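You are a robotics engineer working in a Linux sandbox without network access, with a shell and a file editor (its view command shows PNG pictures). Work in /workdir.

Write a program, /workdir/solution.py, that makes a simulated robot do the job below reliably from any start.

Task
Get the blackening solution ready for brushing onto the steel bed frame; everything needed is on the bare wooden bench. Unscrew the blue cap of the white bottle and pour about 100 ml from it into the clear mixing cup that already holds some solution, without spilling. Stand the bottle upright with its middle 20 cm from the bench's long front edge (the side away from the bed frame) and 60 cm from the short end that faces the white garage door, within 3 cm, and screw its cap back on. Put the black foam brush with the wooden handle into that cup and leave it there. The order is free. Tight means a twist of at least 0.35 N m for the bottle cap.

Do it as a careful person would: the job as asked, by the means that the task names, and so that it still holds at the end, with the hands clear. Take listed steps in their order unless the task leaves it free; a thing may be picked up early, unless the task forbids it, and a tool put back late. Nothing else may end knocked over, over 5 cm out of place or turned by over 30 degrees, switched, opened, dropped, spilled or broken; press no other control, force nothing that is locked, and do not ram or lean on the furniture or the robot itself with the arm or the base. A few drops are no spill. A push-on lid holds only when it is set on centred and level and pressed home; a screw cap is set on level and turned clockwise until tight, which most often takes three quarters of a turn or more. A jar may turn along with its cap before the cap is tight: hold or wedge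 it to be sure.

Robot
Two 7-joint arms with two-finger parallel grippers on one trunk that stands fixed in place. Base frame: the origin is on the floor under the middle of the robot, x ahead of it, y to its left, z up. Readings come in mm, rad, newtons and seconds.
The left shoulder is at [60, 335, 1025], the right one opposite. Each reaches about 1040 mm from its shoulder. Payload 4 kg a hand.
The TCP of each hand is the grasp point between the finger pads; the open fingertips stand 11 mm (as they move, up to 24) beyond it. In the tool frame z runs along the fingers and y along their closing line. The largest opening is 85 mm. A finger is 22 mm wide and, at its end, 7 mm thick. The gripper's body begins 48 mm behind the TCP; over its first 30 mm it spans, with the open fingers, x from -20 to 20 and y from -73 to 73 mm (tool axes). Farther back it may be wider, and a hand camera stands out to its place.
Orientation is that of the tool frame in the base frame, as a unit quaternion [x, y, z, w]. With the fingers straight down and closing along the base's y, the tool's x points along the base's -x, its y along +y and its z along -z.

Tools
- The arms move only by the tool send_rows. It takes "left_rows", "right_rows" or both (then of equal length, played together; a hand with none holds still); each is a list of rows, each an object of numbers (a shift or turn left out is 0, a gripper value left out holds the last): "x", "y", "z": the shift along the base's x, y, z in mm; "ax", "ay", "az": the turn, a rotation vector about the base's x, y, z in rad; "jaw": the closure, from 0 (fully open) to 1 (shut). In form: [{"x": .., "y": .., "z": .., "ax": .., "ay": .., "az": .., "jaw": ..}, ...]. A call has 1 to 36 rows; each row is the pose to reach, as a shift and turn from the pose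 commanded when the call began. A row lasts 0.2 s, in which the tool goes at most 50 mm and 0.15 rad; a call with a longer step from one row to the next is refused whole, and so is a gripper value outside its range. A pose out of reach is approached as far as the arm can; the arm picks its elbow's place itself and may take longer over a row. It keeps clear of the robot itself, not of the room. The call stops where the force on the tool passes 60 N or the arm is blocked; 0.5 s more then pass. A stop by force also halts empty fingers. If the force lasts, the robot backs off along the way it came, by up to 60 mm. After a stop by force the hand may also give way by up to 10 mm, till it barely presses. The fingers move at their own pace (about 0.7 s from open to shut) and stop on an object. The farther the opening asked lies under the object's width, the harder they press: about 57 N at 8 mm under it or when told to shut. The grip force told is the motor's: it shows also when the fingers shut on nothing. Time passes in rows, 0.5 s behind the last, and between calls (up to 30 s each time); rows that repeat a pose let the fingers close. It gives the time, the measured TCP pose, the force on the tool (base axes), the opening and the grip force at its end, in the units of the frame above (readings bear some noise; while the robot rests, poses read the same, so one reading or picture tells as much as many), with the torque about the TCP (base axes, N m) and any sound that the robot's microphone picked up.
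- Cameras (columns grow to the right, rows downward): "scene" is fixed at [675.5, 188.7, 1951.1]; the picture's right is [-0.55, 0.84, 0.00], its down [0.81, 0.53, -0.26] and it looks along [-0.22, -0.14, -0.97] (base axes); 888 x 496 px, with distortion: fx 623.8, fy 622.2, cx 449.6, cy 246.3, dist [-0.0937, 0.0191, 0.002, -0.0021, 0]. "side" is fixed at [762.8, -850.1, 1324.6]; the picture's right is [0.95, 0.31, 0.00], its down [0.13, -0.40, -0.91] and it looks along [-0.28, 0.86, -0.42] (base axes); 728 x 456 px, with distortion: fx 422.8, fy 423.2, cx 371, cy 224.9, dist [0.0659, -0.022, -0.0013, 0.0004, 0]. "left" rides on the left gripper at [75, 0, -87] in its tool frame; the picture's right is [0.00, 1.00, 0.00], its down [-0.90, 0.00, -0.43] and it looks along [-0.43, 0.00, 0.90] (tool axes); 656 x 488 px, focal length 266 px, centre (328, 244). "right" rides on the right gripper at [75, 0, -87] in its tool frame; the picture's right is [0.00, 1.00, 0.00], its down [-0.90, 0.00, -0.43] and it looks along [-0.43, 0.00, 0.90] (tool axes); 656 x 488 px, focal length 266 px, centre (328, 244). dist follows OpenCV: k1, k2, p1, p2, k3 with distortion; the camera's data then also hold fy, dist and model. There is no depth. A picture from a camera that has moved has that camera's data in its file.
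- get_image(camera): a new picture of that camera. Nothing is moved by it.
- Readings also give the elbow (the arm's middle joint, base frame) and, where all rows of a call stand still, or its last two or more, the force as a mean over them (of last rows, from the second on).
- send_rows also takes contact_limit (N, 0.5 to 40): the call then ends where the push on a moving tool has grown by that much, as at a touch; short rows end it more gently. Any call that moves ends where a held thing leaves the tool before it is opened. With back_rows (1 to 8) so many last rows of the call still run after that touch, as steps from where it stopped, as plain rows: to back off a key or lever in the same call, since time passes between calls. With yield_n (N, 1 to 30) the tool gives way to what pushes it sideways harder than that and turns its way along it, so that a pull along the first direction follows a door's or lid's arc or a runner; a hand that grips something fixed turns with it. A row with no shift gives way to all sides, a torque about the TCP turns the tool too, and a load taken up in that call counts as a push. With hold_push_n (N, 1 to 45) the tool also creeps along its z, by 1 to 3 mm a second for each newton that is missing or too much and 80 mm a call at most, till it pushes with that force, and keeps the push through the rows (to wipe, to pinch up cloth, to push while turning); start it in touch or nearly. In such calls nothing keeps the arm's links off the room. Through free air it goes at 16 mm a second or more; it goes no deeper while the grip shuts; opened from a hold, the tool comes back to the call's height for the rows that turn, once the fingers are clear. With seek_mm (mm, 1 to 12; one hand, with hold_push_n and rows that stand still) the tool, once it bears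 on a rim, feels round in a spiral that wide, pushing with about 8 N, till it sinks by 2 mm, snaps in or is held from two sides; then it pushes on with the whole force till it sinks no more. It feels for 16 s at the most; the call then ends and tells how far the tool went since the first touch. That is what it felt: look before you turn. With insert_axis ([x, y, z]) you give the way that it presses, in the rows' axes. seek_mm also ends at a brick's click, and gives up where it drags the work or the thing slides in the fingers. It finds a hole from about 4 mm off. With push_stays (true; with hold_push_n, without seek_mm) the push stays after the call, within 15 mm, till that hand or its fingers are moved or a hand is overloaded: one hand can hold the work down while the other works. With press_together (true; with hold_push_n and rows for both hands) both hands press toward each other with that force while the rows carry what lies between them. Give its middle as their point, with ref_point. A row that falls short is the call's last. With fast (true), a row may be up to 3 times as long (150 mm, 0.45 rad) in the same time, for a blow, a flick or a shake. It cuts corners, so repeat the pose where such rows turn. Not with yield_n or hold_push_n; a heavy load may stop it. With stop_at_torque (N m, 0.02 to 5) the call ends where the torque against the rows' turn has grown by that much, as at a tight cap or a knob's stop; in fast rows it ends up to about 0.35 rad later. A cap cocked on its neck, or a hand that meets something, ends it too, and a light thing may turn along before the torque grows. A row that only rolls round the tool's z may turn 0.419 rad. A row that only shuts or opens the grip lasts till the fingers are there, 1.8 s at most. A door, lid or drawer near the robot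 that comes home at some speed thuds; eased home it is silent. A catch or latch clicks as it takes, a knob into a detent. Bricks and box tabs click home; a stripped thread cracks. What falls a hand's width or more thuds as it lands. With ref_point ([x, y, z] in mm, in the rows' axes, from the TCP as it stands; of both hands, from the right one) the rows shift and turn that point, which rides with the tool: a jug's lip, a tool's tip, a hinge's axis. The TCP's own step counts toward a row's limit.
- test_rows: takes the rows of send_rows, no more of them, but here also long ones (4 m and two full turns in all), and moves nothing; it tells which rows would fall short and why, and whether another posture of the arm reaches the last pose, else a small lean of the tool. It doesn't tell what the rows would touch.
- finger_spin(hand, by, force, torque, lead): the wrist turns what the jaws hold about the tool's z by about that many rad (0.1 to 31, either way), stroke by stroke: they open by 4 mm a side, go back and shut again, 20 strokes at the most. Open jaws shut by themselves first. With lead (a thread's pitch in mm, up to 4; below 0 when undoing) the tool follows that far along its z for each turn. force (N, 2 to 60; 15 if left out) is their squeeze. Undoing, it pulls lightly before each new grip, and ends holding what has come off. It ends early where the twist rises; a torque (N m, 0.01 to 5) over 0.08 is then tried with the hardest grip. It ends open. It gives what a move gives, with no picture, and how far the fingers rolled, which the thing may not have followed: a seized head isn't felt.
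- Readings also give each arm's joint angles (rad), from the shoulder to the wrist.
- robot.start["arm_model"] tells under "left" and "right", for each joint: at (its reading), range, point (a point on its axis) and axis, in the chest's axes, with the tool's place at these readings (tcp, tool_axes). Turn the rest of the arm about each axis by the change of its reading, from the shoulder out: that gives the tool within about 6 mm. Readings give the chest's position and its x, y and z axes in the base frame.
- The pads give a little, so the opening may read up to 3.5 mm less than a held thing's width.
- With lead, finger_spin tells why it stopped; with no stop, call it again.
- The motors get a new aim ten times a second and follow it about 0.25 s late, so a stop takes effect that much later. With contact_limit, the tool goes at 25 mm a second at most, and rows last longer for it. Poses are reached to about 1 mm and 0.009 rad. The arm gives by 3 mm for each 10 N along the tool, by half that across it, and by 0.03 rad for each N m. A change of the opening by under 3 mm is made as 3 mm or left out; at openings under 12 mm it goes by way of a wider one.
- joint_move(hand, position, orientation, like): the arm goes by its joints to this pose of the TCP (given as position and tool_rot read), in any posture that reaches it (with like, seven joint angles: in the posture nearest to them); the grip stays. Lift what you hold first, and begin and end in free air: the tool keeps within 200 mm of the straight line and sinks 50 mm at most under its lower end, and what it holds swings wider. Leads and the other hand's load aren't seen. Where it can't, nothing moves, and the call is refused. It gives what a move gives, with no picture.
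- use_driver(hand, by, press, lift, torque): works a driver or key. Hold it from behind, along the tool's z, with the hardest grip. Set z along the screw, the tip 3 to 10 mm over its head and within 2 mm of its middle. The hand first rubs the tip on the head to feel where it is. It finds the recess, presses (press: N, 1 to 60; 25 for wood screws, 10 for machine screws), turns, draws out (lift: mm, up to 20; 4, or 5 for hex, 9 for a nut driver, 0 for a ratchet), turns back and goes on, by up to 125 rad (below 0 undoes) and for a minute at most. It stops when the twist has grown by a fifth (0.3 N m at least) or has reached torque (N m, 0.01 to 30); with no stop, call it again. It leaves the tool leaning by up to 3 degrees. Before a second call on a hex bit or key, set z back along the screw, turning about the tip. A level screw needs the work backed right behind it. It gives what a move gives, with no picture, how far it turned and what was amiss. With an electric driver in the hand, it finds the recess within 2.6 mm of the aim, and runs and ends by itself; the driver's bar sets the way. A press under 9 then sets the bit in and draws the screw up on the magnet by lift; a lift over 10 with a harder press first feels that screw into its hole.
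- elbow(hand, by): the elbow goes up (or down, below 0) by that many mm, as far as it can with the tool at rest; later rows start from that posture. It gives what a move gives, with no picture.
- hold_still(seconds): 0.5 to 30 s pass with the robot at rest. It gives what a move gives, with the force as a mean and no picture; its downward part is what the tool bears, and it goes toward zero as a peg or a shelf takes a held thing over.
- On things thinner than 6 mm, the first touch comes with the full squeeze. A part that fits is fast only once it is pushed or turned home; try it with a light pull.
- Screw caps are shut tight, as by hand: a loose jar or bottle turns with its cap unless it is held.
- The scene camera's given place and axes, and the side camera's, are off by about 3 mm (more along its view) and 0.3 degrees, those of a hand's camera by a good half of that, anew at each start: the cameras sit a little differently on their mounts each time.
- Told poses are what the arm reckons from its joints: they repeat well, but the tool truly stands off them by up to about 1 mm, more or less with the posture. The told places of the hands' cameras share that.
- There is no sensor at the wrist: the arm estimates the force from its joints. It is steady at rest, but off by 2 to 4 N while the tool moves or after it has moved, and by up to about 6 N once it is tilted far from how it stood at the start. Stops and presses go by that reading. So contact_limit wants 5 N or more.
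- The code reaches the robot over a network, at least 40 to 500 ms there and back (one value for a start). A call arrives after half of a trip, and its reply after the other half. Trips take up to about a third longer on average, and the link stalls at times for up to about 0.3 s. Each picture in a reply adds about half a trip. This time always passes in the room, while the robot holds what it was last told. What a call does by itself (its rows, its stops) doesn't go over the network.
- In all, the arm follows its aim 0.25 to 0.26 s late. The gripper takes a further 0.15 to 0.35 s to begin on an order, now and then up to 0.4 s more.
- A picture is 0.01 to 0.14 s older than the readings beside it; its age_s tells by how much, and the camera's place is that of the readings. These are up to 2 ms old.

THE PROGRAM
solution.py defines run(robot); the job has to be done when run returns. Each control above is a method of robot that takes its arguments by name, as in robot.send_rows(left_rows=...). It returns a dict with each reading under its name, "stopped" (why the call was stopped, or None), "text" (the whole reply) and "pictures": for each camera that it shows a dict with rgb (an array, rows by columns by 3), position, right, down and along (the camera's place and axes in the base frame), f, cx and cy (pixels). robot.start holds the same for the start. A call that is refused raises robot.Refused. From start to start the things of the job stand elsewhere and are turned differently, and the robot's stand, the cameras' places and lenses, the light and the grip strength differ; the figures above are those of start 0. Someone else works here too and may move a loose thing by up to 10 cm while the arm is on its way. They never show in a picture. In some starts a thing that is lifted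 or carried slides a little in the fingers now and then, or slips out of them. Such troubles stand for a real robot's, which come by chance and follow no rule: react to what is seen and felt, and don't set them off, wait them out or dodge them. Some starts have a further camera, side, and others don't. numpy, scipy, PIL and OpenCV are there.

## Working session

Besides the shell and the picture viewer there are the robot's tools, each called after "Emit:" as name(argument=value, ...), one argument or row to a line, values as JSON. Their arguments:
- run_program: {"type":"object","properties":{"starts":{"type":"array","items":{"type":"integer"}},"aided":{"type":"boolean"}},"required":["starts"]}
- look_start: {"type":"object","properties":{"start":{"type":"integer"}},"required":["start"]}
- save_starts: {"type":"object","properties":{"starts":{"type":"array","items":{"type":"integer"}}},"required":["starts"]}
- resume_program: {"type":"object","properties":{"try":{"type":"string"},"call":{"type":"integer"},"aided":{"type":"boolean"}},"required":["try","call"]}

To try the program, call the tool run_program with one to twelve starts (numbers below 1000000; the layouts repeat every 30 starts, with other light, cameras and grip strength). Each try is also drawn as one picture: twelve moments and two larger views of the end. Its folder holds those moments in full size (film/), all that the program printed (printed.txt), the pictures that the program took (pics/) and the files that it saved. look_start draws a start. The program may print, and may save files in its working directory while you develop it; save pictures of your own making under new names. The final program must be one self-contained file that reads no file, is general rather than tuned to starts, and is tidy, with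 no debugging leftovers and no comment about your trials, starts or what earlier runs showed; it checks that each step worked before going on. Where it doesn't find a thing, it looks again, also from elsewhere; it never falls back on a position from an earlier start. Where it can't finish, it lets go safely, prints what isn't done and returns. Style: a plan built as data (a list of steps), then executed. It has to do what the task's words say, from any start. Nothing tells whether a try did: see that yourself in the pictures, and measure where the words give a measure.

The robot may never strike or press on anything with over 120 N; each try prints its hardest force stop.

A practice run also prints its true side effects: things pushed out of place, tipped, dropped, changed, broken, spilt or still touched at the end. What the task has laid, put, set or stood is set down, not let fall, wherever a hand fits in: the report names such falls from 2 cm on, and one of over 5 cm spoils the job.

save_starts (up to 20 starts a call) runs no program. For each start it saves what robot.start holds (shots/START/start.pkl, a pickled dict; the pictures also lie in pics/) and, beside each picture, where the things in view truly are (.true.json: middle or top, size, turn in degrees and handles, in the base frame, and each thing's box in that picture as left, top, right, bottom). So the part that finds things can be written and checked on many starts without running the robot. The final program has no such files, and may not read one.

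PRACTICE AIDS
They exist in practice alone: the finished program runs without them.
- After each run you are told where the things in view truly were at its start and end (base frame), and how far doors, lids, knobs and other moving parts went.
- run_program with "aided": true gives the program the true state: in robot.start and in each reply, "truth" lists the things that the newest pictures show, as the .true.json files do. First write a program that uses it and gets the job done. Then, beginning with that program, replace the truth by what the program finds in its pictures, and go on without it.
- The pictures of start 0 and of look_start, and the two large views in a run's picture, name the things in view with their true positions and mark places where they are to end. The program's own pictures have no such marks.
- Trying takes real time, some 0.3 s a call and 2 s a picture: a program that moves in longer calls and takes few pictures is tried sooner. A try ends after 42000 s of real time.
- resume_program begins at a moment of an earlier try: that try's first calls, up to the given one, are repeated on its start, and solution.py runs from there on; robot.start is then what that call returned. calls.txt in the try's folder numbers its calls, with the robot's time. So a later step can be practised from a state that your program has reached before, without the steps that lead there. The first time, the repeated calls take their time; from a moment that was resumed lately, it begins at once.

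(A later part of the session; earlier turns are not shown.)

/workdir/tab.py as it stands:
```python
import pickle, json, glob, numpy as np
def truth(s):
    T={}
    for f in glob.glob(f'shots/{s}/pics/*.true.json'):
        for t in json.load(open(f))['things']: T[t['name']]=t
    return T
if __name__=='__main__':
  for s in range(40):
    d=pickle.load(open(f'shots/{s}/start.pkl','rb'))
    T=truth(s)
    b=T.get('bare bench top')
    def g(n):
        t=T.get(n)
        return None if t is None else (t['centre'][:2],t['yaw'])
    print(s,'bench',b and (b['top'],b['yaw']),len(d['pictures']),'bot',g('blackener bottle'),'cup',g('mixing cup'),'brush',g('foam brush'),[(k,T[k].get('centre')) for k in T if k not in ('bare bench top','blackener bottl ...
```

View /workdir/pics/m_scene_0.png

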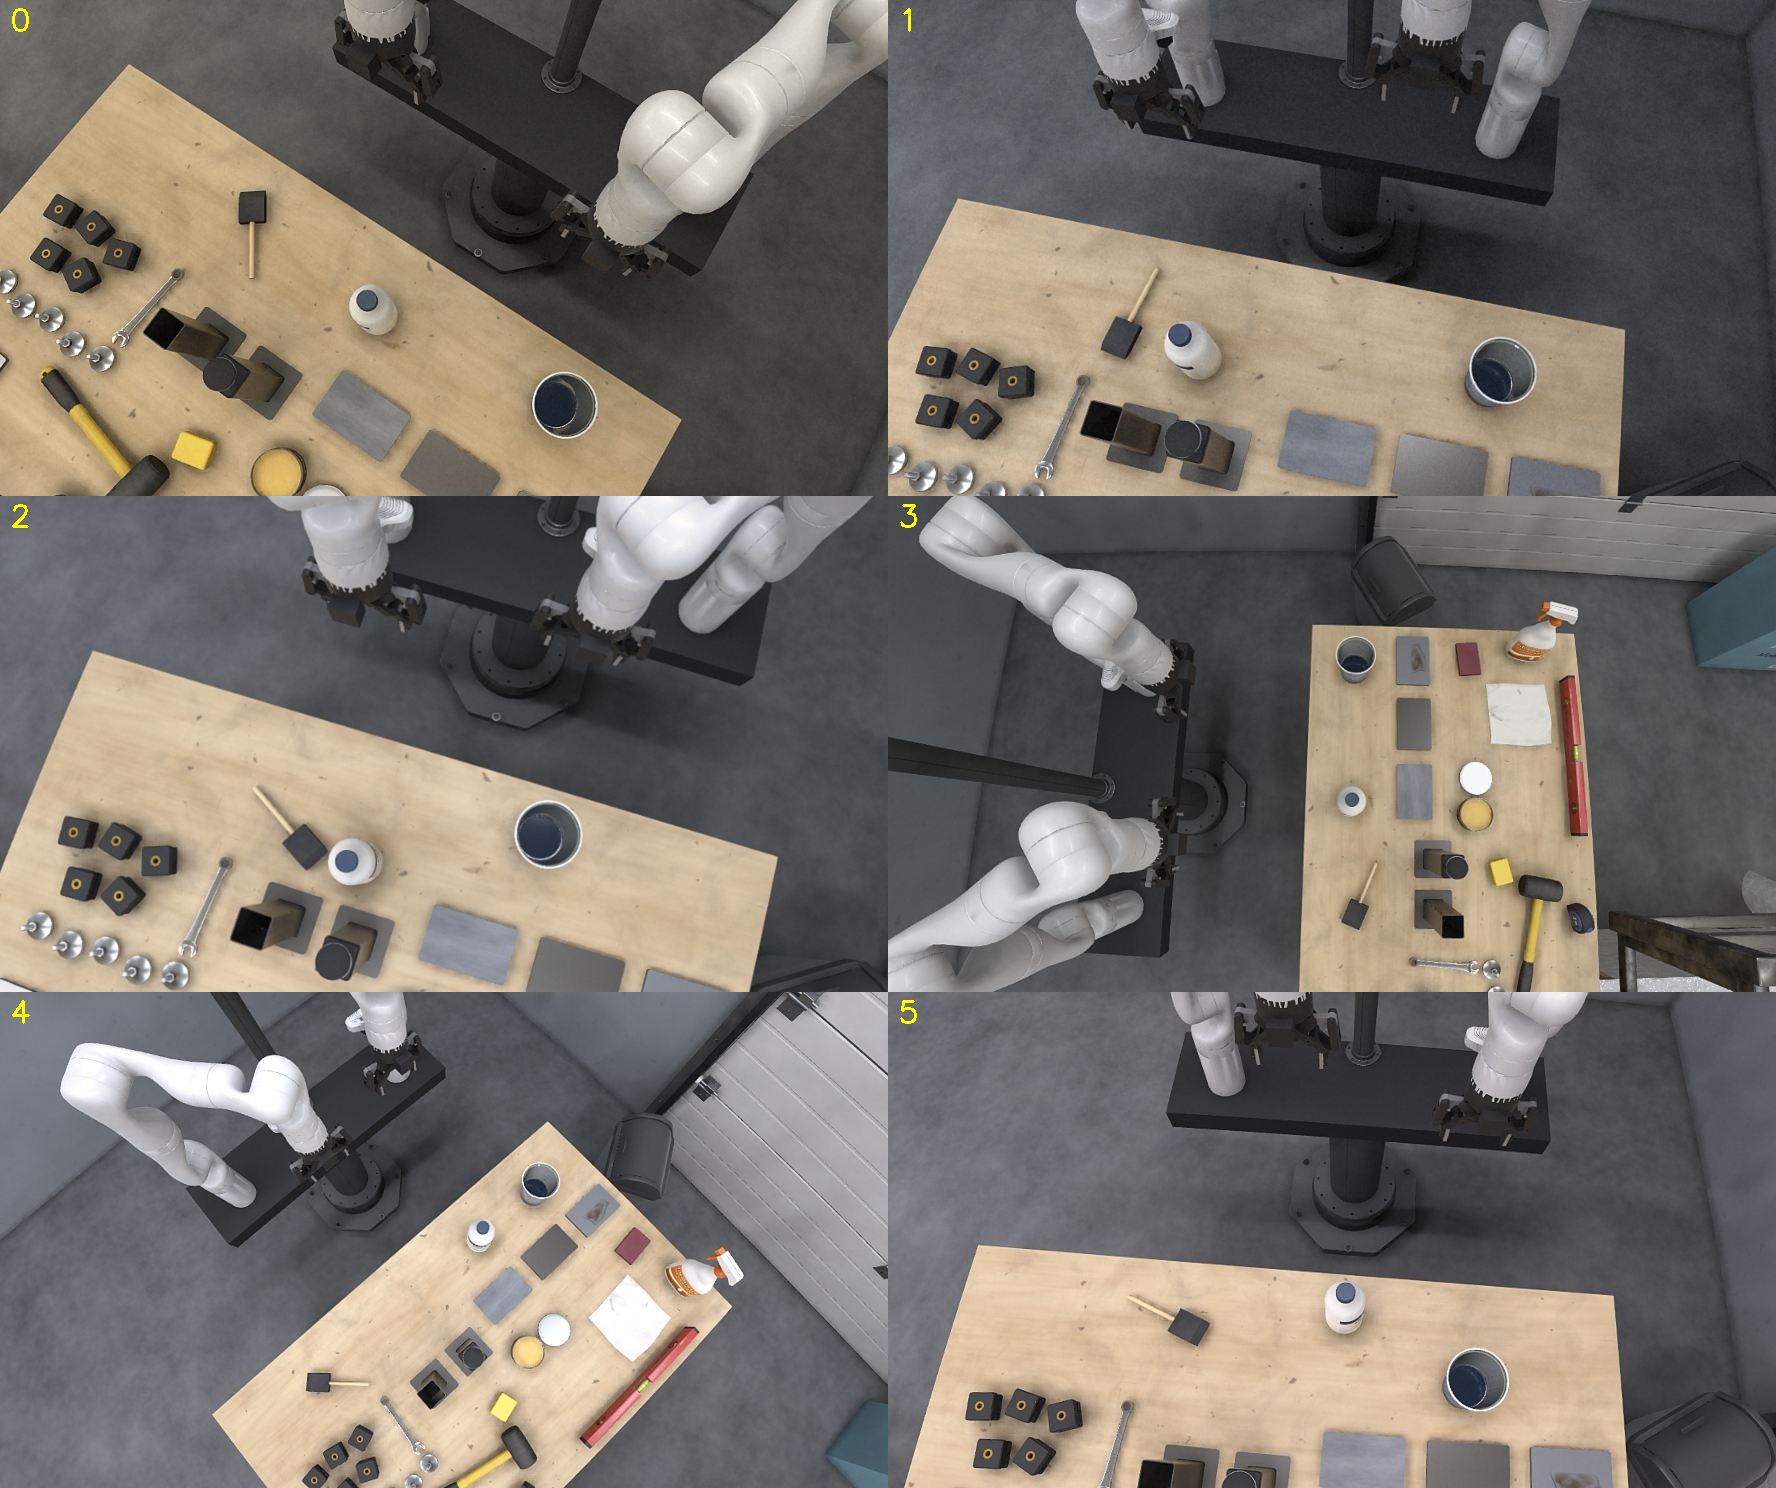

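View /workdir/pics/m_scene_6.png

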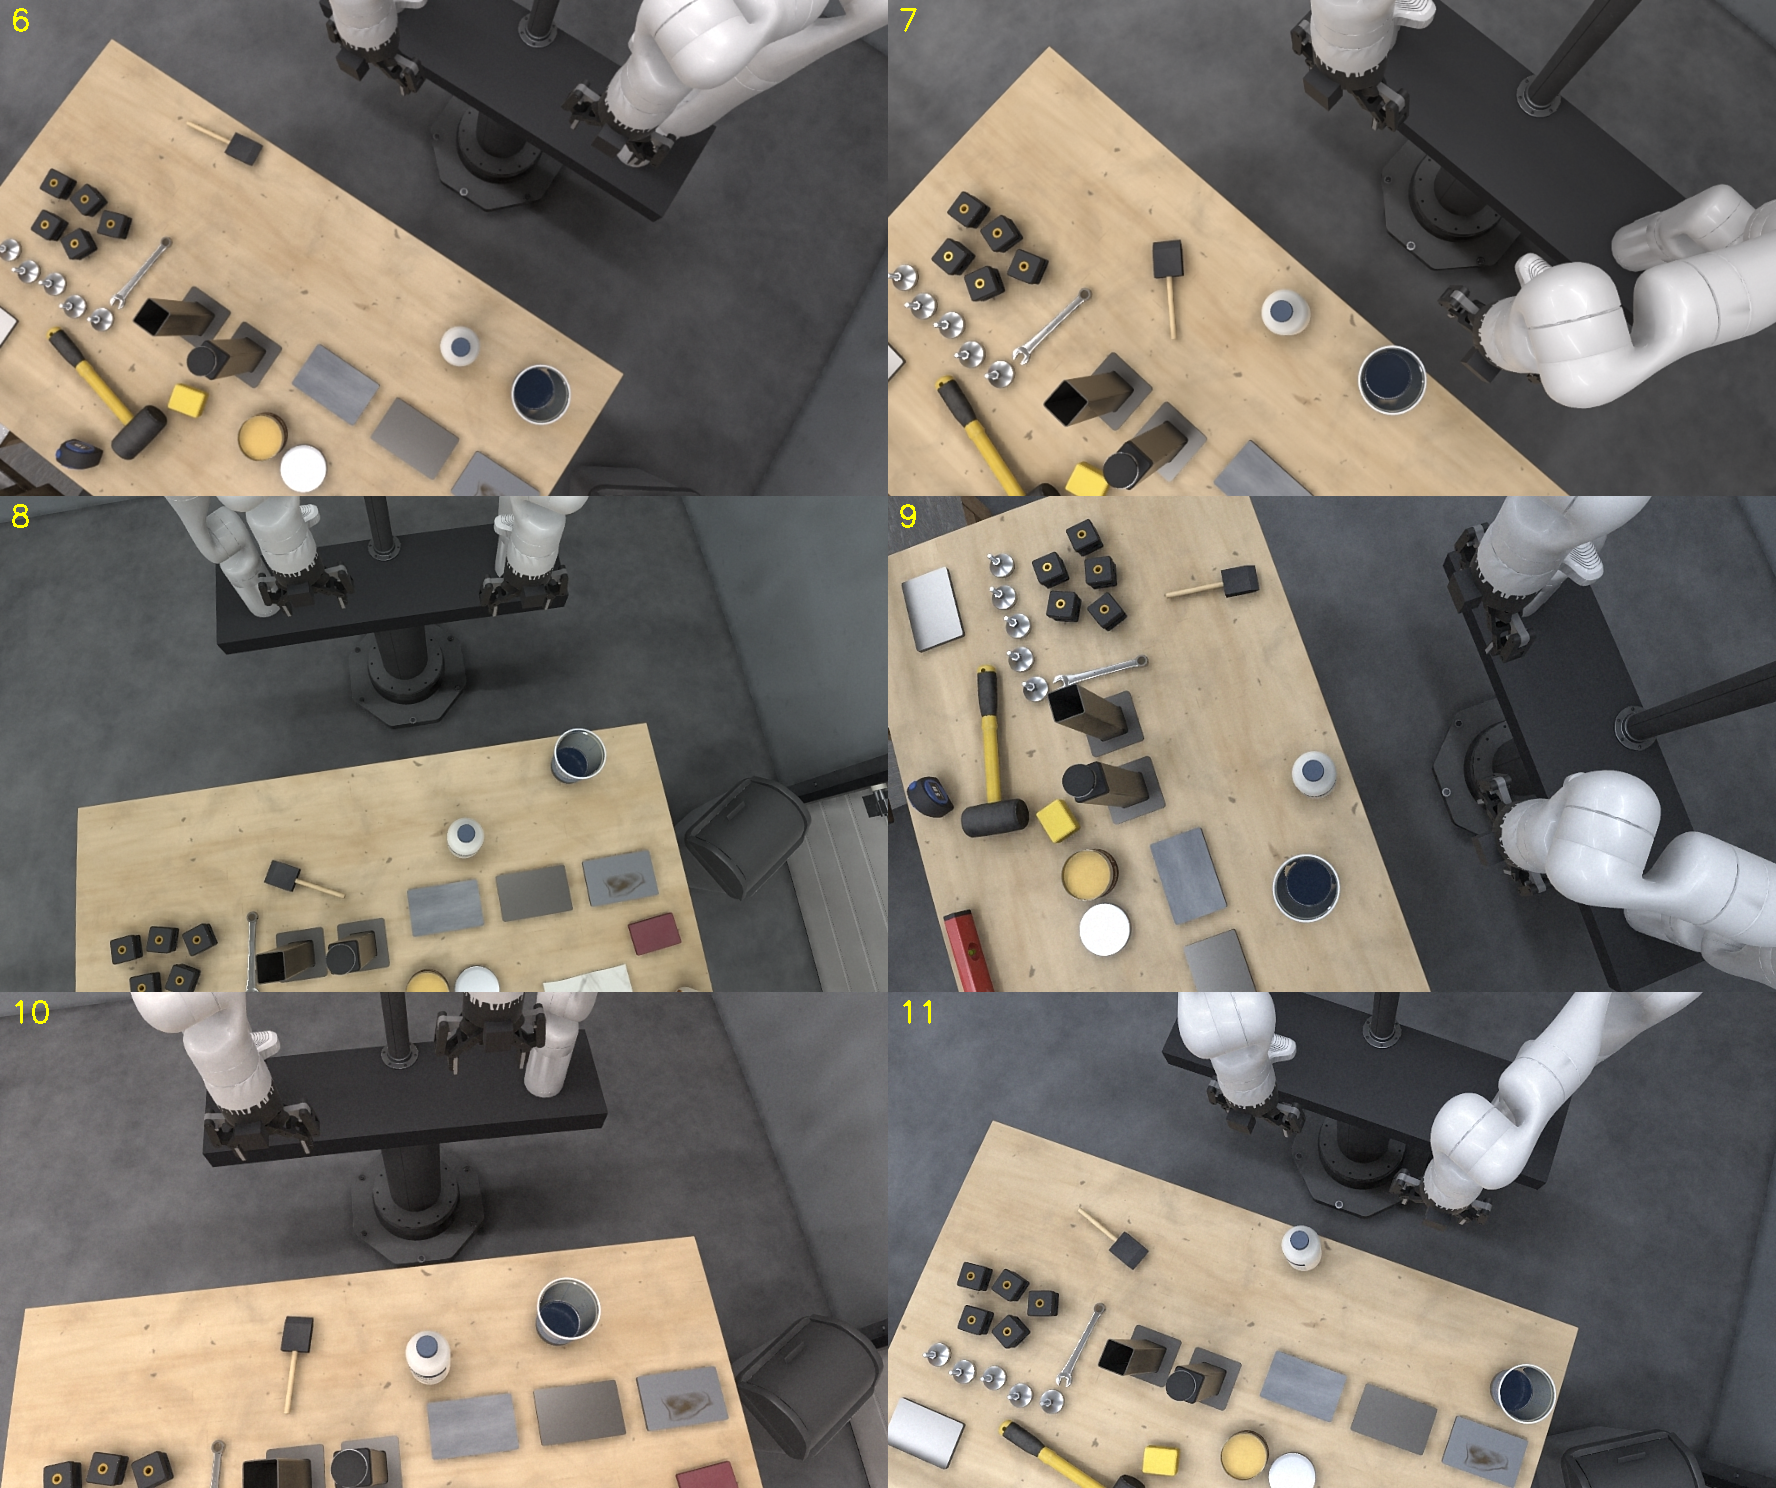

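```bash
cd /workdir; cat > geo.py <<'E'
import numpy as np, cv2, pickle
def load(s): return pickle.load(open(f'/workdir/shots/{s}/start.pkl','rb'))
def KD(p):
    K=np.array([[p['f'],0,p['cx']],[0,p.get('fy',p['f']),p['cy']],[0,0,1.]])
    return K,np.array(p.get('dist',np.zeros(5)),float)
def ray(p,uv):
    K,D=KD(p)
    n=cv2.undistortPoints(np.array(uv,float).reshape(-1,1,2),K,D).reshape(-1,2)
    R=np.array([p['right'],p['down'],p['along']])
    return np.c_[n,np.ones(len(n))]@R
def onz(p,uv,z):
    r=ray(p,uv); o=np.array(p['position'])
    return o+r*((z-o[2])/r[:,2])[:,None]
E
python3 - <<'E'
from geo import *
d=load(0); p=d['pictures']
print(onz(p['scene'],[(681,420),(129,64),(346,329)],800))
print(onz(p['left'],[(504,199)],800))
print(onz(p['right'],[(0,213),(655,213)],800))
d=load(1); p=d['pictures']
print(onz(p['scene'],[(1625-888,329),(958-888,198)],800))
d=load(4); p=d['pictures']
print(onz(p['scene'],[(548,1121-992),(213,1414-992),(731,1306-992)],800))
for s in range(40):
    p=load(s)['pictures']
    print(s,[ (c,p[c]['position'].round().tolist(),p[c]['f'],p[c]['rgb'].shape[:2],p[c].get('model')) for c in ('scene','side')],p['left']['f'],p['left']['rgb'].shape[:2],p['left'].get('model'))
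E
```

```text
[[ 460.29862884  549.74210024  800.        ]
 [ 454.30996724 -777.982097    800.        ]
 [ 655.61649077  -53.41665531  800.        ]]
[[452.01987631 547.82437852 800.        ]]
[[ 448.85778632 -763.28220303  800.        ]
 [ 451.53691648  532.15457571  800.        ]]
[[ 452.30652786  604.25972011  800.        ]
 [ 452.6891955  -719.67037527  800.        ]]
[[ 558.29898584  540.7699788   800.        ]
 [ 558.06571369 -784.63765594  800.        ]
 [1350.95679785  538.53455393  800.        ]]
0 [('scene', [676.0, 189.0, 1951.0], 623.8, (496, 888), 'radial'), ('side', [763.0, -850.0, 1325.0], 422.8, (456, 728), 'radial')] 265.5 (488, 656) None
1 [('scene', [860.0, 152.0, 1884.0], 623.8, (496, 888), 'radial'), ('side', [1055.0, -624.0, 1366.0], 425.5, (456, 728), 'radial')] 265.5 (488, 656) None
2 [('scene', [689.0, -9.0, 1896.0], 623.8, (496, 888), 'radial'), ('side', [-170.0, 820.0, 1351.0], 611.9, (456, 728), 'radial')] 265.5 (488, 656) None
3 [('scene', [646.0, -89.0, 1972.0], 427.9, (496, 888), 'radial'), ('side', [715.0, -890.0, 1192.0], 484.2, (456, 728), 'radial')] 265.5 (488, 656) None
4 [('scene', [817.0, -117.0, 2030.0], 424.5, (496, 888), 'radial'), ('side', [1279.0, -682.0, 1436.0], 414.0, (456, 728), 'radial')] 265.5 (488, 656) None
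5 [('scene', [907.0, 5.0, 1887.0], 567.9, (496, 888), 'radial'), ('side', [1099.0, -788.0, 1237.0], 456.1, (456, 728), 'radial')] 265.5 (488, 656) None
6 [('scene', [622.0, 201.0, 2009.0], 595.8, (496, 888), 'radial'), ('side', [1151.0, -1148.0, 1376.0], 611.9, (456, 728), 'radial')] 265.5 (488, 656) None
7 [('scene', [551.0, 6.0, 1903.0], 623.8, (496, 888), 'radial'), ('side', [967.0, -1137.0, 1492.0], 611.9, (456, 728), 'radial')] 265.5 (488, 656) None
8 [('scene', [860.0, 38.0, 1962.0], 531.0, (496, 888), 'radial'), ('side', [1201.0, -642.0, 1382.0], 412.6, (456, 728), 'radial')] 265.5 (488, 656) None
9 [('scene', [561.0, -21.0, 1924.0], 621.8, (496, 888), 'radial'), ('side', [904.0, 572.0, 1250.0], 557.8, (456, 728), 'radial')] 265.5 (488, 656) None
10 [('scene', [879.0, 10.0, 1854.0], 578.9, (496, 888), 'radial'), ('side', [12.0, -639.0, 1256.0], 566.6, (456, 728), 'radial')] 265.5 (488, 656) None
11 [('scene', [657.0, 150.0, 2063.0], 622.1, (496, 888), 'radial'), ('side', [695.0, -888.0, 1432.0], 384.7, (456, 728), 'radial')] 265.5 (488, 656) None
12 [('scene', [866.0, 197.0, 1951.0], 623.8, (496, 888), 'radial'), ('side', [637.0, -811.0, 1432.0], 411.3, (456, 728), 'radial')] 265.5 (488, 656) None
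13 [('scene', [770.0, -44.0, 1904.0], 623.8, (496, 888), 'radial'), ('side', [765.0, 682.0, 1325.0], 603.8, (456, 728), 'radial')] 265.5 (488, 656) None
14 [('scene', [592.0, 2.0, 2001.0], 619.9, (496, 888), 'radial'), ('side', [714.0, -1047.0, 1177.0], 488.9, (456, 728), 'radial')] 265.5 (488, 656) None
15 [('scene', [816.0, -101.0, 1912.0], 425.3, (496, 888), 'radial'), ('side', [925.0, 866.0, 1173.0], 562.6, (456, 728), 'radial')] 265.5 (488, 656) None
16 [('scene', [581.0, 86.0, 1982.0], 623.8, (496, 888), 'radial'), ('side', [590.0, 822.0, 1253.0], 539.1, (456, 728), 'radial')] 265.5 (488, 656) None
17 [('scene', [606.0, -46.0, 1906.0], 572.9, (496, 888), 'radial'), ('side', [1357.0, -123.0, 1387.0], 611.9, (456, 728), 'radial')] 265.5 (488, 656) None
18 [('scene', [448.0, -40.0, 1863.0], 574.2, (496, 888), 'radial'), ('side', [769.0, -758.0, 1338.0], 453.9, (456, 728), 'radial')] 265.5 (488, 656) None
19 [('scene', [853.0, -408.0, 1863.0], 482.4, (496, 888), 'radial'), ('side', [930.0, 473.0, 1397.0], 611.9, (456, 728), 'radial')] 265.5 (488, 656) None
20 [('scene', [613.0, -272.0, 1873.0], 431.2, (496, 888), 'radial'), ('side', [118.0, 1205.0, 1360.0], 611.9, (456, 728), 'radial')] 265.5 (488, 656) None
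21 [('scene', [858.0, -54.0, 1889.0], 586.3, (496, 888), 'radial'), ('side', [108.0, 710.0, 1393.0], 611.9, (456, 728), 'radial')] 265.5 (488, 656) None
22 [('scene', [684.0, 44.0, 1938.0], 623.8, (496, 888), 'radial'), ('side', [884.0, -816.0, 1344.0], 429.8, (456, 728), 'radial')] 265.5 (488, 656) None
23 [('scene', [740.0, 313.0, 1751.0], 623.8, (496, 888), 'radial'), ('side', [1084.0, -396.0, 1327.0], 508.1, (456, 728), 'radial')] 265.5 (488, 656) None
24 [('scene', [488.0, 350.0, 1916.0], 538.9, (496, 888), 'radial'), ('side', [1176.0, -616.0, 1338.0], 450.8, (456, 728), 'radial')] 265.5 (488, 656) None
25 [('scene', [771.0, -56.0, 1932.0], 455.8, (496, 888), 'radial'), ('side', [1113.0, -671.0, 1308.0], 439.7, (456, 728), 'radial')] 265.5 (488, 656) None
26 [('scene', [532.0, 110.0, 1856.0], 623.8, (496, 888), 'radial'), ('side', [1136.0, -555.0, 1345.0], 449.2, (456, 728), 'radial')] 265.5 (488, 656) None
27 [('scene', [662.0, 74.0, 2024.0], 623.8, (496, 888), 'radial'), ('side', [890.0, 875.0, 1286.0], 596.8, (456, 728), 'radial')] 265.5 (488, 656) None
28 [('scene', [780.0, -25.0, 1884.0], 623.8, (496, 888), 'radial'), ('side', [1128.0, -680.0, 1361.0], 430.2, (456, 728), 'radial')] 265.5 (488, 656) None
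29 [('scene', [900.0, -206.0, 1886.0], 478.8, (496, 888), 'radial'), ('side', [809.0, 813.0, 1316.0], 541.2, (456, 728), 'radial')] 265.5 (488, 656) None
30 [('scene', [823.0, 24.0, 1928.0], 608.3, (496, 888), 'radial'), ('side', [1162.0, -1005.0, 1495.0], 609.0, (456, 728), 'radial')] 265.5 (488, 656) None
31 [('scene', [666.0, 220.0, 1925.0], 599.6, (496, 888), 'radial'), ('side', [1240.0, -882.0, 1518.0], 611.9, (456, 728), 'radial')] 265.5 (488, 656) None
32 [('scene', [733.0, -327.0, 1872.0], 429.0, (496, 888), 'radial'), ('side', [121.0, -809.0, 1365.0], 594.4, (456, 728), 'radial')] 265.5 (488, 656) None
33 [('scene', [645.0, -249.0, 1936.0], 417.9, (496, 888), 'radial'), ('side', [1081.0, -733.0, 1233.0], 450.9, (456, 728), 'radial')] 265.5 (488, 656) None
34 [('scene', [726.0, 133.0, 2029.0], 531.6, (496, 888), 'radial'), ('side', [756.0, 864.0, 1425.0], 592.6, (456, 728), 'radial')] 265.5 (488, 656) None
35 [('scene', [813.0, -316.0, 1880.0], 418.3, (496, 888), 'radial'), ('side', [129.0, 677.0, 1271.0], 611.9, (456, 728), 'radial')] 265.5 (488, 656) None
36 [('scene', [810.0, -122.0, 1993.0], 558.9, (496, 888), 'radial'), ('side', [13.0, 793.0, 1261.0], 609.6, (456, 728), 'radial')] 265.5 (488, 656) None
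37 [('scene', [682.0, -85.0, 1896.0], 553.9, (496, 888), 'radial'), ('side', [914.0, 651.0, 1284.0], 611.9, (456, 728), 'radial')] 265.5 (488, 656) None
38 [('scene', [701.0, 61.0, 1992.0], 609.4, (496, 888), 'radial'), ('side', [627.0, 934.0, 1332.0], 611.9, (456, 728), 'radial')] 265.5 (488, 656) None
39 [('scene', [767.0, -99.0, 1904.0], 623.8, (496, 888), 'radial'), ('side', [1175.0, -795.0, 1299.0], 444.1, (456, 728), 'radial')] 265.5 (488, 656) None
```

Emit:
look_start(
  start=4,
)

```text
clock: 0.0
left_position: [340.3, 160.7, 1197.7]
left_tool_rot: [0.0, 1.0, 0.0, 0.0]
left_force: [0.0, 0.0, 0.0]
left_ft_torque: [0.0, 0.0, 0.0]
left_grip_width: 85.2
left_grasp_force: 0.1
left_joint angles: [0.503, 0.047, -0.04, 1.326, 0.003, 1.77, 2.599]
left_elbow: [80.1, 325.0, 1445.0]
right_position: [368.7, -74.9, 1135.2]
right_tool_rot: [0.001, 1.0, 0.0, 0.0]
right_force: [0.0, 0.0, 0.0]
right_ft_torque: [0.0, 0.0, 0.0]
right_grip_width: 85.2
right_grasp_force: 0.1
right_joint angles: [0.635, 0.209, -0.066, 1.335, 0.014, 1.597, 2.44]
right_elbow: [133.1, -283.0, 1436.1]
chest position: [-0.0, -0.1, 1025.0]
chest axes: [[1.0, -0.0002, 0.0], [0.0002, 1.0, 0.0], [0.0, 0.0, 1.0]]
pictures: runs/003_start4/pics/000_scene.png, runs/003_start4/pics/000_right.png, runs/003_start4/pics/000_left.png, runs/003_start4/pics/000_side.png
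```

View /workdir/runs/003_start4/pics/000_scene.png

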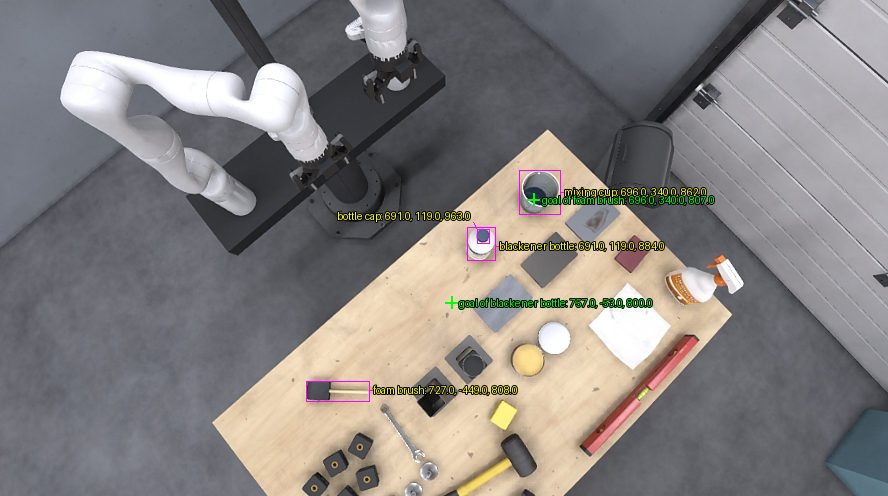

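```bash
cd /workdir; python3 - <<'E'
import cv2, numpy as np, json
ims=[]
for s,c in [(0,'side'),(23,'side'),(18,'side'),(13,'side'),(26,'side'),(10,'side')]:
    im=cv2.imread(f'shots/{s}/pics/000_{c}.png')
    T={t['name']:t for t in json.load(open(f'shots/{s}/pics/000_{c}.true.json'))['things']}
    row=[]
    for n in ('blackener bottle','mixing cup'):
        if n not in T: row.append(np.zeros((400,300,3),np.uint8)); continue
        l,t,r,b=T[n]['box']; cx,cy=(l+r)//2,(t+b)//2; h=int(max(b-t,(r-l)*4/3)*0.62); w=h*3//4
        pad=cv2.copyMakeBorder(im,200,200,200,200,0)
        row.append(cv2.resize(pad[cy-h+200:cy+h+200,cx-w+200:cx+w+200],(300,400),interpolation=cv2.INTER_CUBIC))
    ims.append(np.hstack(row))
cv2.imwrite('pics/z.png',np.vstack([np.hstack(ims[:3]),np.hstack(ims[3:])]))
E
```

```text
(no output)
```

View /workdir/pics/z.png

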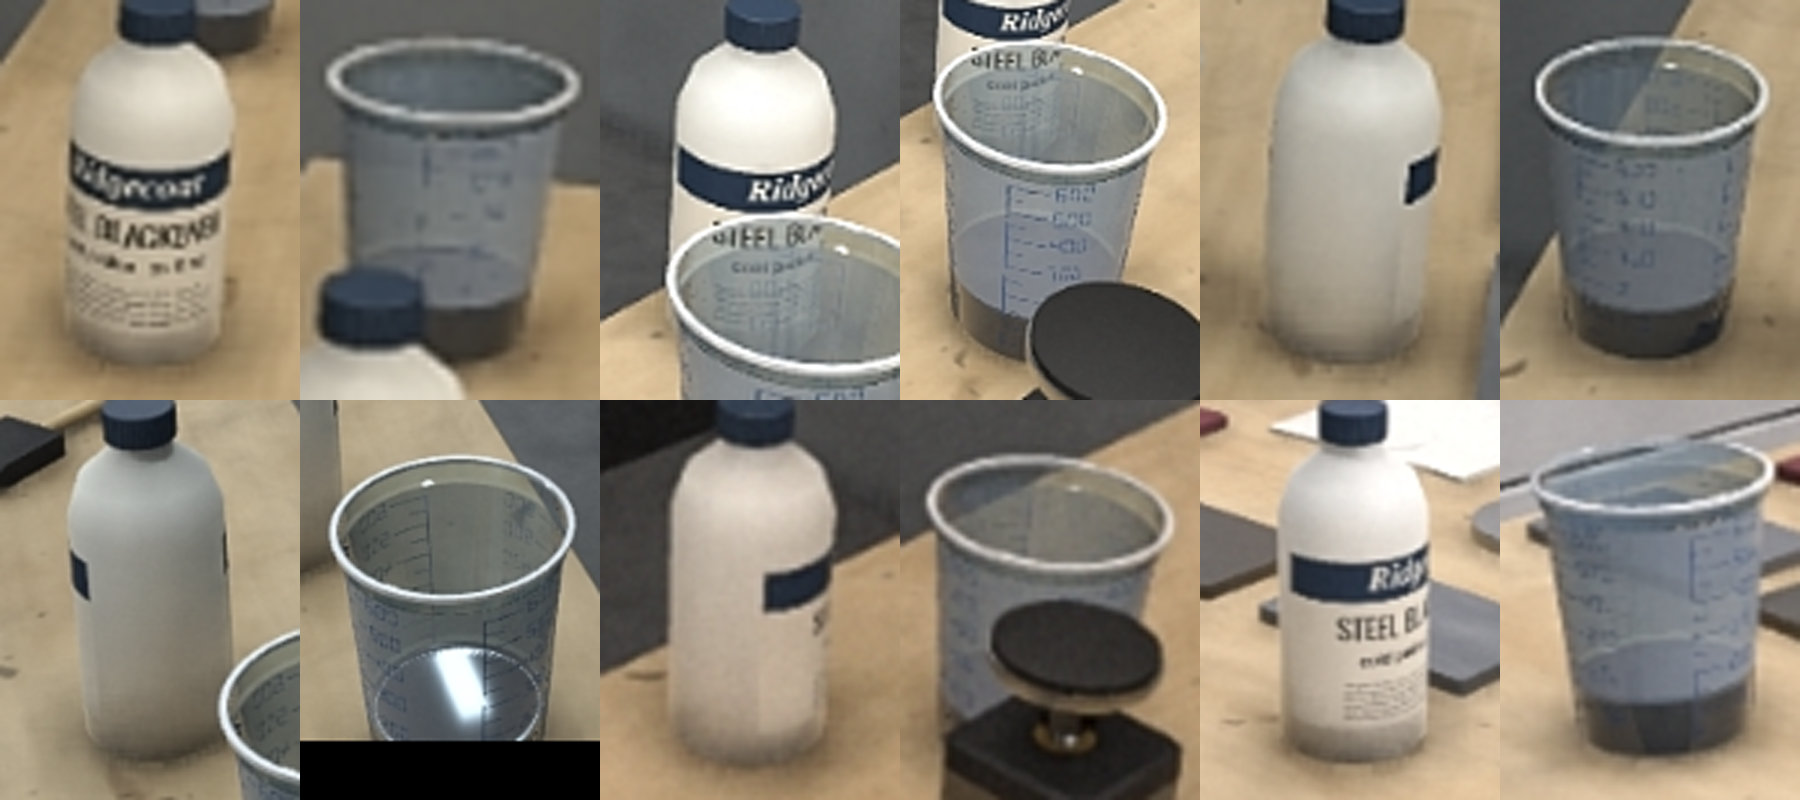

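```bash
mkdir -p /workdir/dev; cd /workdir
cat > dev/base.py <<'E'
import numpy as np, cv2, pickle
from scipy.spatial.transform import Rotation as Rot
UP=np.array([0,0,1.])
def unit(v):
    v=np.asarray(v,float); return v/np.linalg.norm(v)
def rotv(v): return Rot.from_rotvec(v).as_matrix()
def logr(R): return Rot.from_matrix(R).as_rotvec()
def side_R(yaw,pitch=0.):
    z=np.array([np.cos(yaw)*np.cos(pitch),np.sin(yaw)*np.cos(pitch),-np.sin(pitch)])
    x=np.array([np.cos(yaw)*np.sin(pitch),np.sin(yaw)*np.sin(pitch),np.cos(pitch)])
    return np.c_[x,np.cross(z,x),z]
def down_R(yaw): return side_R(yaw,np.pi/2)
class Arm:
    def __init__(s,start,hand):
        m=start['arm_model'][hand]
        C=np.array(start['chest axes']).T; o=np.array(start['chest position'])
        s.q0=np.array(m['at']); s.lo,s.hi=np.array(m['range']).T
        s.pt=np.array(m['point'])@C.T+o; s.ax=np.array(m['axis'])@C.T
        s.ax/=np.linalg.norm(s.ax,axis=1)[:,None]
        s.p0=C@np.array(m['tcp'])+o; s.R0=Rot.from_matrix(C@np.array(m['tool_axes']).T).as_matrix()
        s.K=np.array([np.cross(np.eye(3),a) for a in s.ax])
    def fk(s,q):
        q=np.atleast_2d(q); n=len(q); R=np.tile(np.eye(3),(n,1,1)); t=np.zeros((n,3))
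        P=np.zeros((n,7,3)); A=np.zeros((n,7,3))
        for j in range(7):
            P[:,j]=R@s.pt[j]+t; A[:,j]=R@s.ax[j]
            d=(q[:,j]-s.q0[j])[:,None,None]
            R=R@(np.eye(3)+np.sin(d)*s.K[j]+(1-np.cos(d))*(s.K[j]@s.K[j]))
            t=P[:,j]-R@s.pt[j]
        return R@s.p0+t,R@s.R0,P,A
    def ik(s,p,R,q,iters=40):
        q=np.array(np.atleast_2d(q),float)
        for _ in range(iters):
            tp,tR,P,A=s.fk(q)
            e=np.c_[(p-tp)/300,logr(R@tR.transpose(0,2,1))]
            J=np.concatenate([np.cross(A,tp[:,None]-P)/300,A],2).transpose(0,2,1)
            dq=(J.transpose(0,2,1)@np.linalg.solve(J@J.transpose(0,2,1)+2e-3*np.eye(6),e[...,None]))[...,0]
            dq*=np.minimum(1,0.4/np.maximum(np.abs(dq).max(1),1e-9))[:,None]
            q=np.clip(q+dq,s.lo+0.03,s.hi-0.03)
        return q,np.linalg.norm(e,axis=1)*300
class Bot:
    def __init__(s,robot):
        s.r=robot; s.last=robot.start; s.n=0
    def pose(s,h): return np.array(s.last[h+'_position']),Rot.from_quat(s.last[h+'_tool_rot']).as_matrix()
    def call(s,name,verbose=False,**k):
        r=getattr(s.r,name)(**k)
        if 'left_position' in r: s.last=r
        s.n+=1
        if verbose: print('##',s.n,name,{a:b for a,b in k.items() if 'rows' not in a},'\n',r['text'],list(r.get('pictures',{})))
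        return r
    def show(s,h,tag=''):
        r=s.last; print(tag,'t',r['clock'],h,r[h+'_position'],'q',r[h+'_joint angles'],'F',r[h+'_force'],'T',r[h+'_ft_torque'],'w',r[h+'_grip_width'],r[h+'_grasp_force'],'stop',r['stopped'])
    def move(s,h,p=None,R=None,jaw=None,step=40,turn=0.13,hold=0,verbose=False,**k):
        p0,R0=s.pose(h)
        d=np.zeros(3) if p is None else np.array(p)-p0
        w=np.zeros(3) if R is None else logr(R@R0.T)
        n=int(max(1,np.ceil(np.linalg.norm(d)/step),np.ceil(np.linalg.norm(w)/turn)))
        rows=[]
        for i in list(range(1,n+1))+[n]*hold:
            row=dict(zip(('x','y','z','ax','ay','az'),map(float,np.r_[d,w]*i/n)))
            if jaw is not None: row['jaw']=jaw
            rows.append(row)
        return s.call('send_rows',verbose,**{h+'_rows':rows},**k)
    def jmove(s,h,p,R,like=None,verbose=False):
        k={} if like is None else {'like':[float(v) for v in like]}
        return s.call('joint_move',verbose,hand=h,position=[float(v) for v in p],orientation=[float(v) for v in Rot.from_matrix(R).as_quat()],**k)
    def pic(s,c): return s.r.get_image(camera=c)['pictures'][c]
E
cat > dev/t1.py <<'E'
import sys; sys.path.insert(0,'/workdir/dev'); sys.path.insert(0,'/workdir')
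from base import *
from geo import load
st=load(0); L=Arm(st,'left'); Rr=Arm(st,'right')
np.set_printoptions(precision=2,suppress=True,linewidth=150)
for yaw in (-10,-20,-30,-45,-60,-80):
  for back in (0,120):
    y=np.radians(yaw); R=side_R(y); p=np.array([602,-19,875.])-back*R[:,2]
    q,e=L.ik(p,R,[0.5,0.7,0,2.0,0,-1.0,0]); print(yaw,back,q[0],e,L.fk(q)[2][0,[3,5]].round().tolist())
for yaw in (0,90,180,-90):
    q,e=Rr.ik(np.array([602,-19,963.]),down_R(np.radians(yaw)),[0.5,0.7,0,1.0,0,1.5,0]); print(yaw,q[0],e)
E
python3 dev/t1.py
```

```text
-10 0 [ 0.83  1.17 -0.08  2.   -0.69 -1.64  0.04] [0.] [[327.0, 48.0, 1188.0], [297.0, 35.0, 875.0]]
-10 120 [ 0.97  1.23 -0.23  2.23 -0.93 -1.93 -0.12] [0.] [[289.0, 6.0, 1166.0], [179.0, 56.0, 875.0]]
-20 0 [ 0.71  1.18 -0.07  2.09 -0.39 -1.71  0.01] [0.] [[358.0, 80.0, 1186.0], [311.0, 87.0, 875.0]]
-20 120 [ 0.94  1.28 -0.03  2.39 -0.68 -2.01 -0.3 ] [0.18] [[302.0, 8.0, 1147.0], [198.0, 128.0, 875.0]]
-30 0 [ 0.59  1.18 -0.03  2.13 -0.08 -1.74  0.01] [0.] [[386.0, 118.0, 1185.0], [334.0, 136.0, 875.0]]
-30 120 [ 1.05  1.4   0.42  2.48 -0.46 -2.01 -0.68] [20.21] [[274.0, -26.0, 1094.0], [230.0, 196.0, 875.0]]
-45 0 [ 0.41  1.17  0.03  2.09  0.4  -1.7   0.02] [0.] [[419.0, 182.0, 1187.0], [383.0, 200.0, 875.0]]
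-45 120 [ 0.19  1.28  0.01  2.4   0.67 -2.01  0.32] [0.18] [[457.0, 258.0, 1145.0], [298.0, 285.0, 875.0]]
-60 0 [ 0.25  1.17  0.06  1.95  0.82 -1.59 -0.05] [0.] [[437.0, 241.0, 1189.0], [447.0, 249.0, 875.0]]
-60 120 [ 0.08  1.19  0.19  2.16  1.07 -1.82  0.09] [0.] [[451.0, 306.0, 1179.0], [387.0, 353.0, 875.0]]
-80 0 [ 0.1   1.21  0.02  1.62  1.31 -1.51 -0.31] [0.] [[452.0, 296.0, 1174.0], [548.0, 286.0, 875.0]]
-80 120 [-0.09  1.2   0.1   1.69  1.5  -1.65 -0.27] [0.] [[450.0, 373.0, 1178.0], [528.0, 404.0, 875.0]]
0 [ 0.56  0.83  0.11  0.85 -0.08  1.46 -0.48] [0.]
90 [ 0.44  0.85 -0.22  0.84  0.17  1.47  0.97] [0.]
180 [ 0.33  0.89 -0.55  0.83  0.42  1.5   2.42] [0.]
-90 [ 0.68  0.85  0.44  0.86 -0.33  1.49 -1.92] [0.]
```

```bash
cd /workdir; cat > dev/mk.sh <<'E'
#!/bin/bash
cat /workdir/dev/base.py "$@" > /workdir/solution.py
E
chmod +x dev/mk.sh; cat > dev/e1.py <<'E'
def run(robot):
    np.set_printoptions(precision=3,suppress=True,linewidth=150)
    b=Bot(robot); L=Arm(robot.start,'left'); Rr=Arm(robot.start,'right')
    T={t['name']:t for t in robot.start['truth']}
    print(robot.start['truth'])
    c=np.array(T['blackener bottle']['centre'][:2]+[875.])
    R=side_R(np.radians(-15),np.radians(10)); pre=c-120*unit([R[0,2],R[1,2],0])
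    q,e=L.ik(pre+[0,0,150],R,[0.5,0.7,0,2.0,0,-1.0,0]); print(q,e)
    b.jmove('left',pre+[0,0,150],R,q[0],verbose=True)
    b.move('left',pre,R,verbose=True)
    b.pic('left'); b.pic('scene'); b.pic('side')
    b.move('left',c-50*unit([R[0,2],R[1,2],0]),R,step=20); b.show('left'); b.pic('left')
    b.move('left',c-3*unit([R[0,2],R[1,2],0]),R,step=15); b.show('left'); b.pic('left')
    b.move('left',jaw=0.3,hold=3,verbose=True)
    Rc=down_R(np.radians(40)); pc=np.r_[c[:2],1060]
    q,e=Rr.ik(pc,Rc,[0.5,0.7,0,1.0,0,1.5,0]); print(q,e)
    b.jmove('right',pc,Rc,q[0],verbose=True)
    b.pic('right')
    b.move('right',np.r_[c[:2],1010],Rc,jaw=0.4,step=20); b.show('right'); b.pic('right'); b.pic('left')
    b.move('right',np.r_[c[:2],978],Rc,step=10); b.show('right'); b.pic('right'); b.pic('left'); b.pic('side')
    b.call('finger_spin',True,hand='right',by=-12.0,force=40,torque=1.5,lead=-3.0)
    b.pic('right'); b.pic('left'); b.pic('side')
    p,_=b.pose('right')
    b.move('right',p+[0,0,40],step=10,verbose=True)
    b.pic('right'); b.pic('left'); b.pic('side')
E
dev/mk.sh dev/e1.py
```

```text
(no output)
```

Emit:
run_program(
  starts=[0],
  aided=true,
)

```text
start 0: the program ran to its end; ended at 97 s after 27 calls; force stops 0; side effects: blackener bottle is still touched; blackener bottle/cap is still touched; picture: runs/004_start0/film.png
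truly, at the start (base frame, mm): blackener bottle middle [602.0, -19.0, 884.0], turned -2.0 degrees; mixing cup middle [563.0, 337.0, 862.0], turned -122.0 degrees; bare bench top top [855.0, -115.0, 800.0], turned -90.0 degrees; foam brush middle [607.0, -312.0, 808.0], turned -143.0 degrees; bottle cap middle [602.0, -19.0, 963.0], turned -2.0 degrees
truly, at the end (base frame, mm): blackener bottle middle [603.0, -19.0, 884.0], turned -2.0 degrees; mixing cup middle [563.0, 337.0, 862.0], turned -122.0 degrees; bare bench top top [855.0, -115.0, 800.0], turned -90.0 degrees; foam brush middle [607.0, -312.0, 808.0], turned -143.0 degrees; bottle cap middle [602.0, -20.0, 1013.0], turned -36.0 degrees; steel sample plate middle [766.0, 60.0, 805.0], turned -90.0 degrees; levelling foot middle [816.0, -120.0, 1017.0], turned -90.0 degrees; hammer-in insert middle [816.0, -120.0, 991.0], turned -90.0 degrees; steel centre leg middle [816.0, -120.0, 900.0], turned -90.0 degrees; steel centre leg middle [816.0, -250.0, 900.0], turned -90.0 degrees; blackened steel plate middle [766.0, 250.0, 805.0], turned -90.0 degrees; paste wax tin middle [926.0, 0.0, 821.0], turned -80.0 degrees; wax tin lid middle [936.0, 100.0, 805.0], turned -90.0 degrees; yellow wax applicator middle [980.0, -150.0, 814.0]; 14 mm spanner middle [830.0, -390.0, 804.0], turned -5.0 degrees
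gles: [0.874, 1.026, 0.054, 2.105, -0.581, -1.365, -0.042]
left_elbow: [295.0, 57.0, 1242.0]
right_position: [602.0, -18.7, 1059.8]
right_tool_rot: [0.94, 0.341, -0.002, 0.001]
right_force: [-0.6, 0.1, -1.3]
right_ft_torque: [-0.05, -0.06, 0.14]
right_grip_width: 85.2
right_grasp_force: 0.0
right_joint angles: [0.518, 0.864, -0.003, 0.48, 0.005, 1.801, 0.175]
right_elbow: [340.2, -176.0, 1298.1]
chest position: [0.2, 0.1, 1024.7]
chest axes: [[1.0, 0.0, 0.0], [0.0, 1.0, 0.0], [0.0, 0.0, 1.0]] []
 t 27.8 right [602.2, -19.0, 1010.2] q [0.517, 0.827, -0.01, 0.712, 0.009, 1.599, 0.175] F [-0.7, 0.5, -0.8] T [-0.07, -0.01, 0.11] w 51.2 0.1 stop None
 t 30.1 right [602.0, -19.1, 978.0] q [0.513, 0.831, -0.014, 0.808, 0.012, 1.501, 0.18] F [0.1, 0.4, -0.7] T [-0.12, 0.04, 0.12] w 51.2 0.0 stop None
## 9 finger_spin {'hand': 'right', 'by': -12.0, 'force': 40, 'torque': 1.5, 'lead': -3.0} 
 clock: 92.6
left_position: [598.0, -18.4, 875.0]
left_tool_rot: [0.759, -0.096, 0.638, 0.085]
left_force: [0.5, -2.8, 1.3]
left_ft_torque: [0.2, 0.2, 0.4]
left_grip_width: 68.5
left_grasp_force: 48.2
left_joint angles: [0.874, 1.026, 0.054, 2.105, -0.581, -1.365, -0.04]
left_elbow: [295.0, 57.0, 1242.0]
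right_position: [601.8, -19.7, 989.9]
right_tool_rot: [-0.06, 0.998, -0.003, -0.006]
right_force: [0.6, 1.9, -1.8]
right_ft_torque: [-0.17, 0.07, 0.08]
right_grip_width: 32.8
right_grasp_force: 56.8
right_joint angles: [0.347, 0.895, -0.541, 0.731, 0.412, 1.602, 2.562]
right_elbow: [369.1, -225.0, 1291.0]
chest position: [0.2, 0.1, 1024.7]
chest axes: [[1.0, 0.0, 0.0], [0.0, 1.0, 0.0], [0.0, 0.0, 1.0]]
fingers rolled: -12.008
strokes: 5
stopped: it has come off its thread and is still held []
## 10 send_rows {} 
 clock: 95.5
left_position: [598.0, -18.4, 875.0]
left_tool_rot: [0.759, -0.096, 0.638, 0.085]
left_force: [0.6, -2.8, 1.2]
left_ft_torque: [0.2, 0.17, 0.41]
left_grip_width: 68.5
left_grasp_force: 48.4
left_joint angles: [0.874, 1.026, 0.054, 2.105, -0.583, -1.365, -0.04]
left_elbow: [295.0, 57.0, 1242.0]
right_position: [601.5, -19.8, 1029.6]
right_tool_rot: [-0.06, 0.998, -0.003, -0.006]
right_force: [0.6, 0.2, -0.8]
right_ft_torque: [0.0, 0.11, -0.02]
right_grip_width: 32.8
right_grasp_force: 56.5
right_joint angles: [0.379, 0.895, -0.534, 0.59, 0.412, 1.731, 2.592]
right_elbow: [364.8, -214.9, 1291.2]
right joints allow a turn about the tool's z of: [5.934, -0.524]
chest position: [0.2, 0.1, 1024.7]
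chest axes: [[1.0, 0.0, 0.0], [0.0, 1.0, 0.0], [0.0, 0.0, 1.0]] []
```

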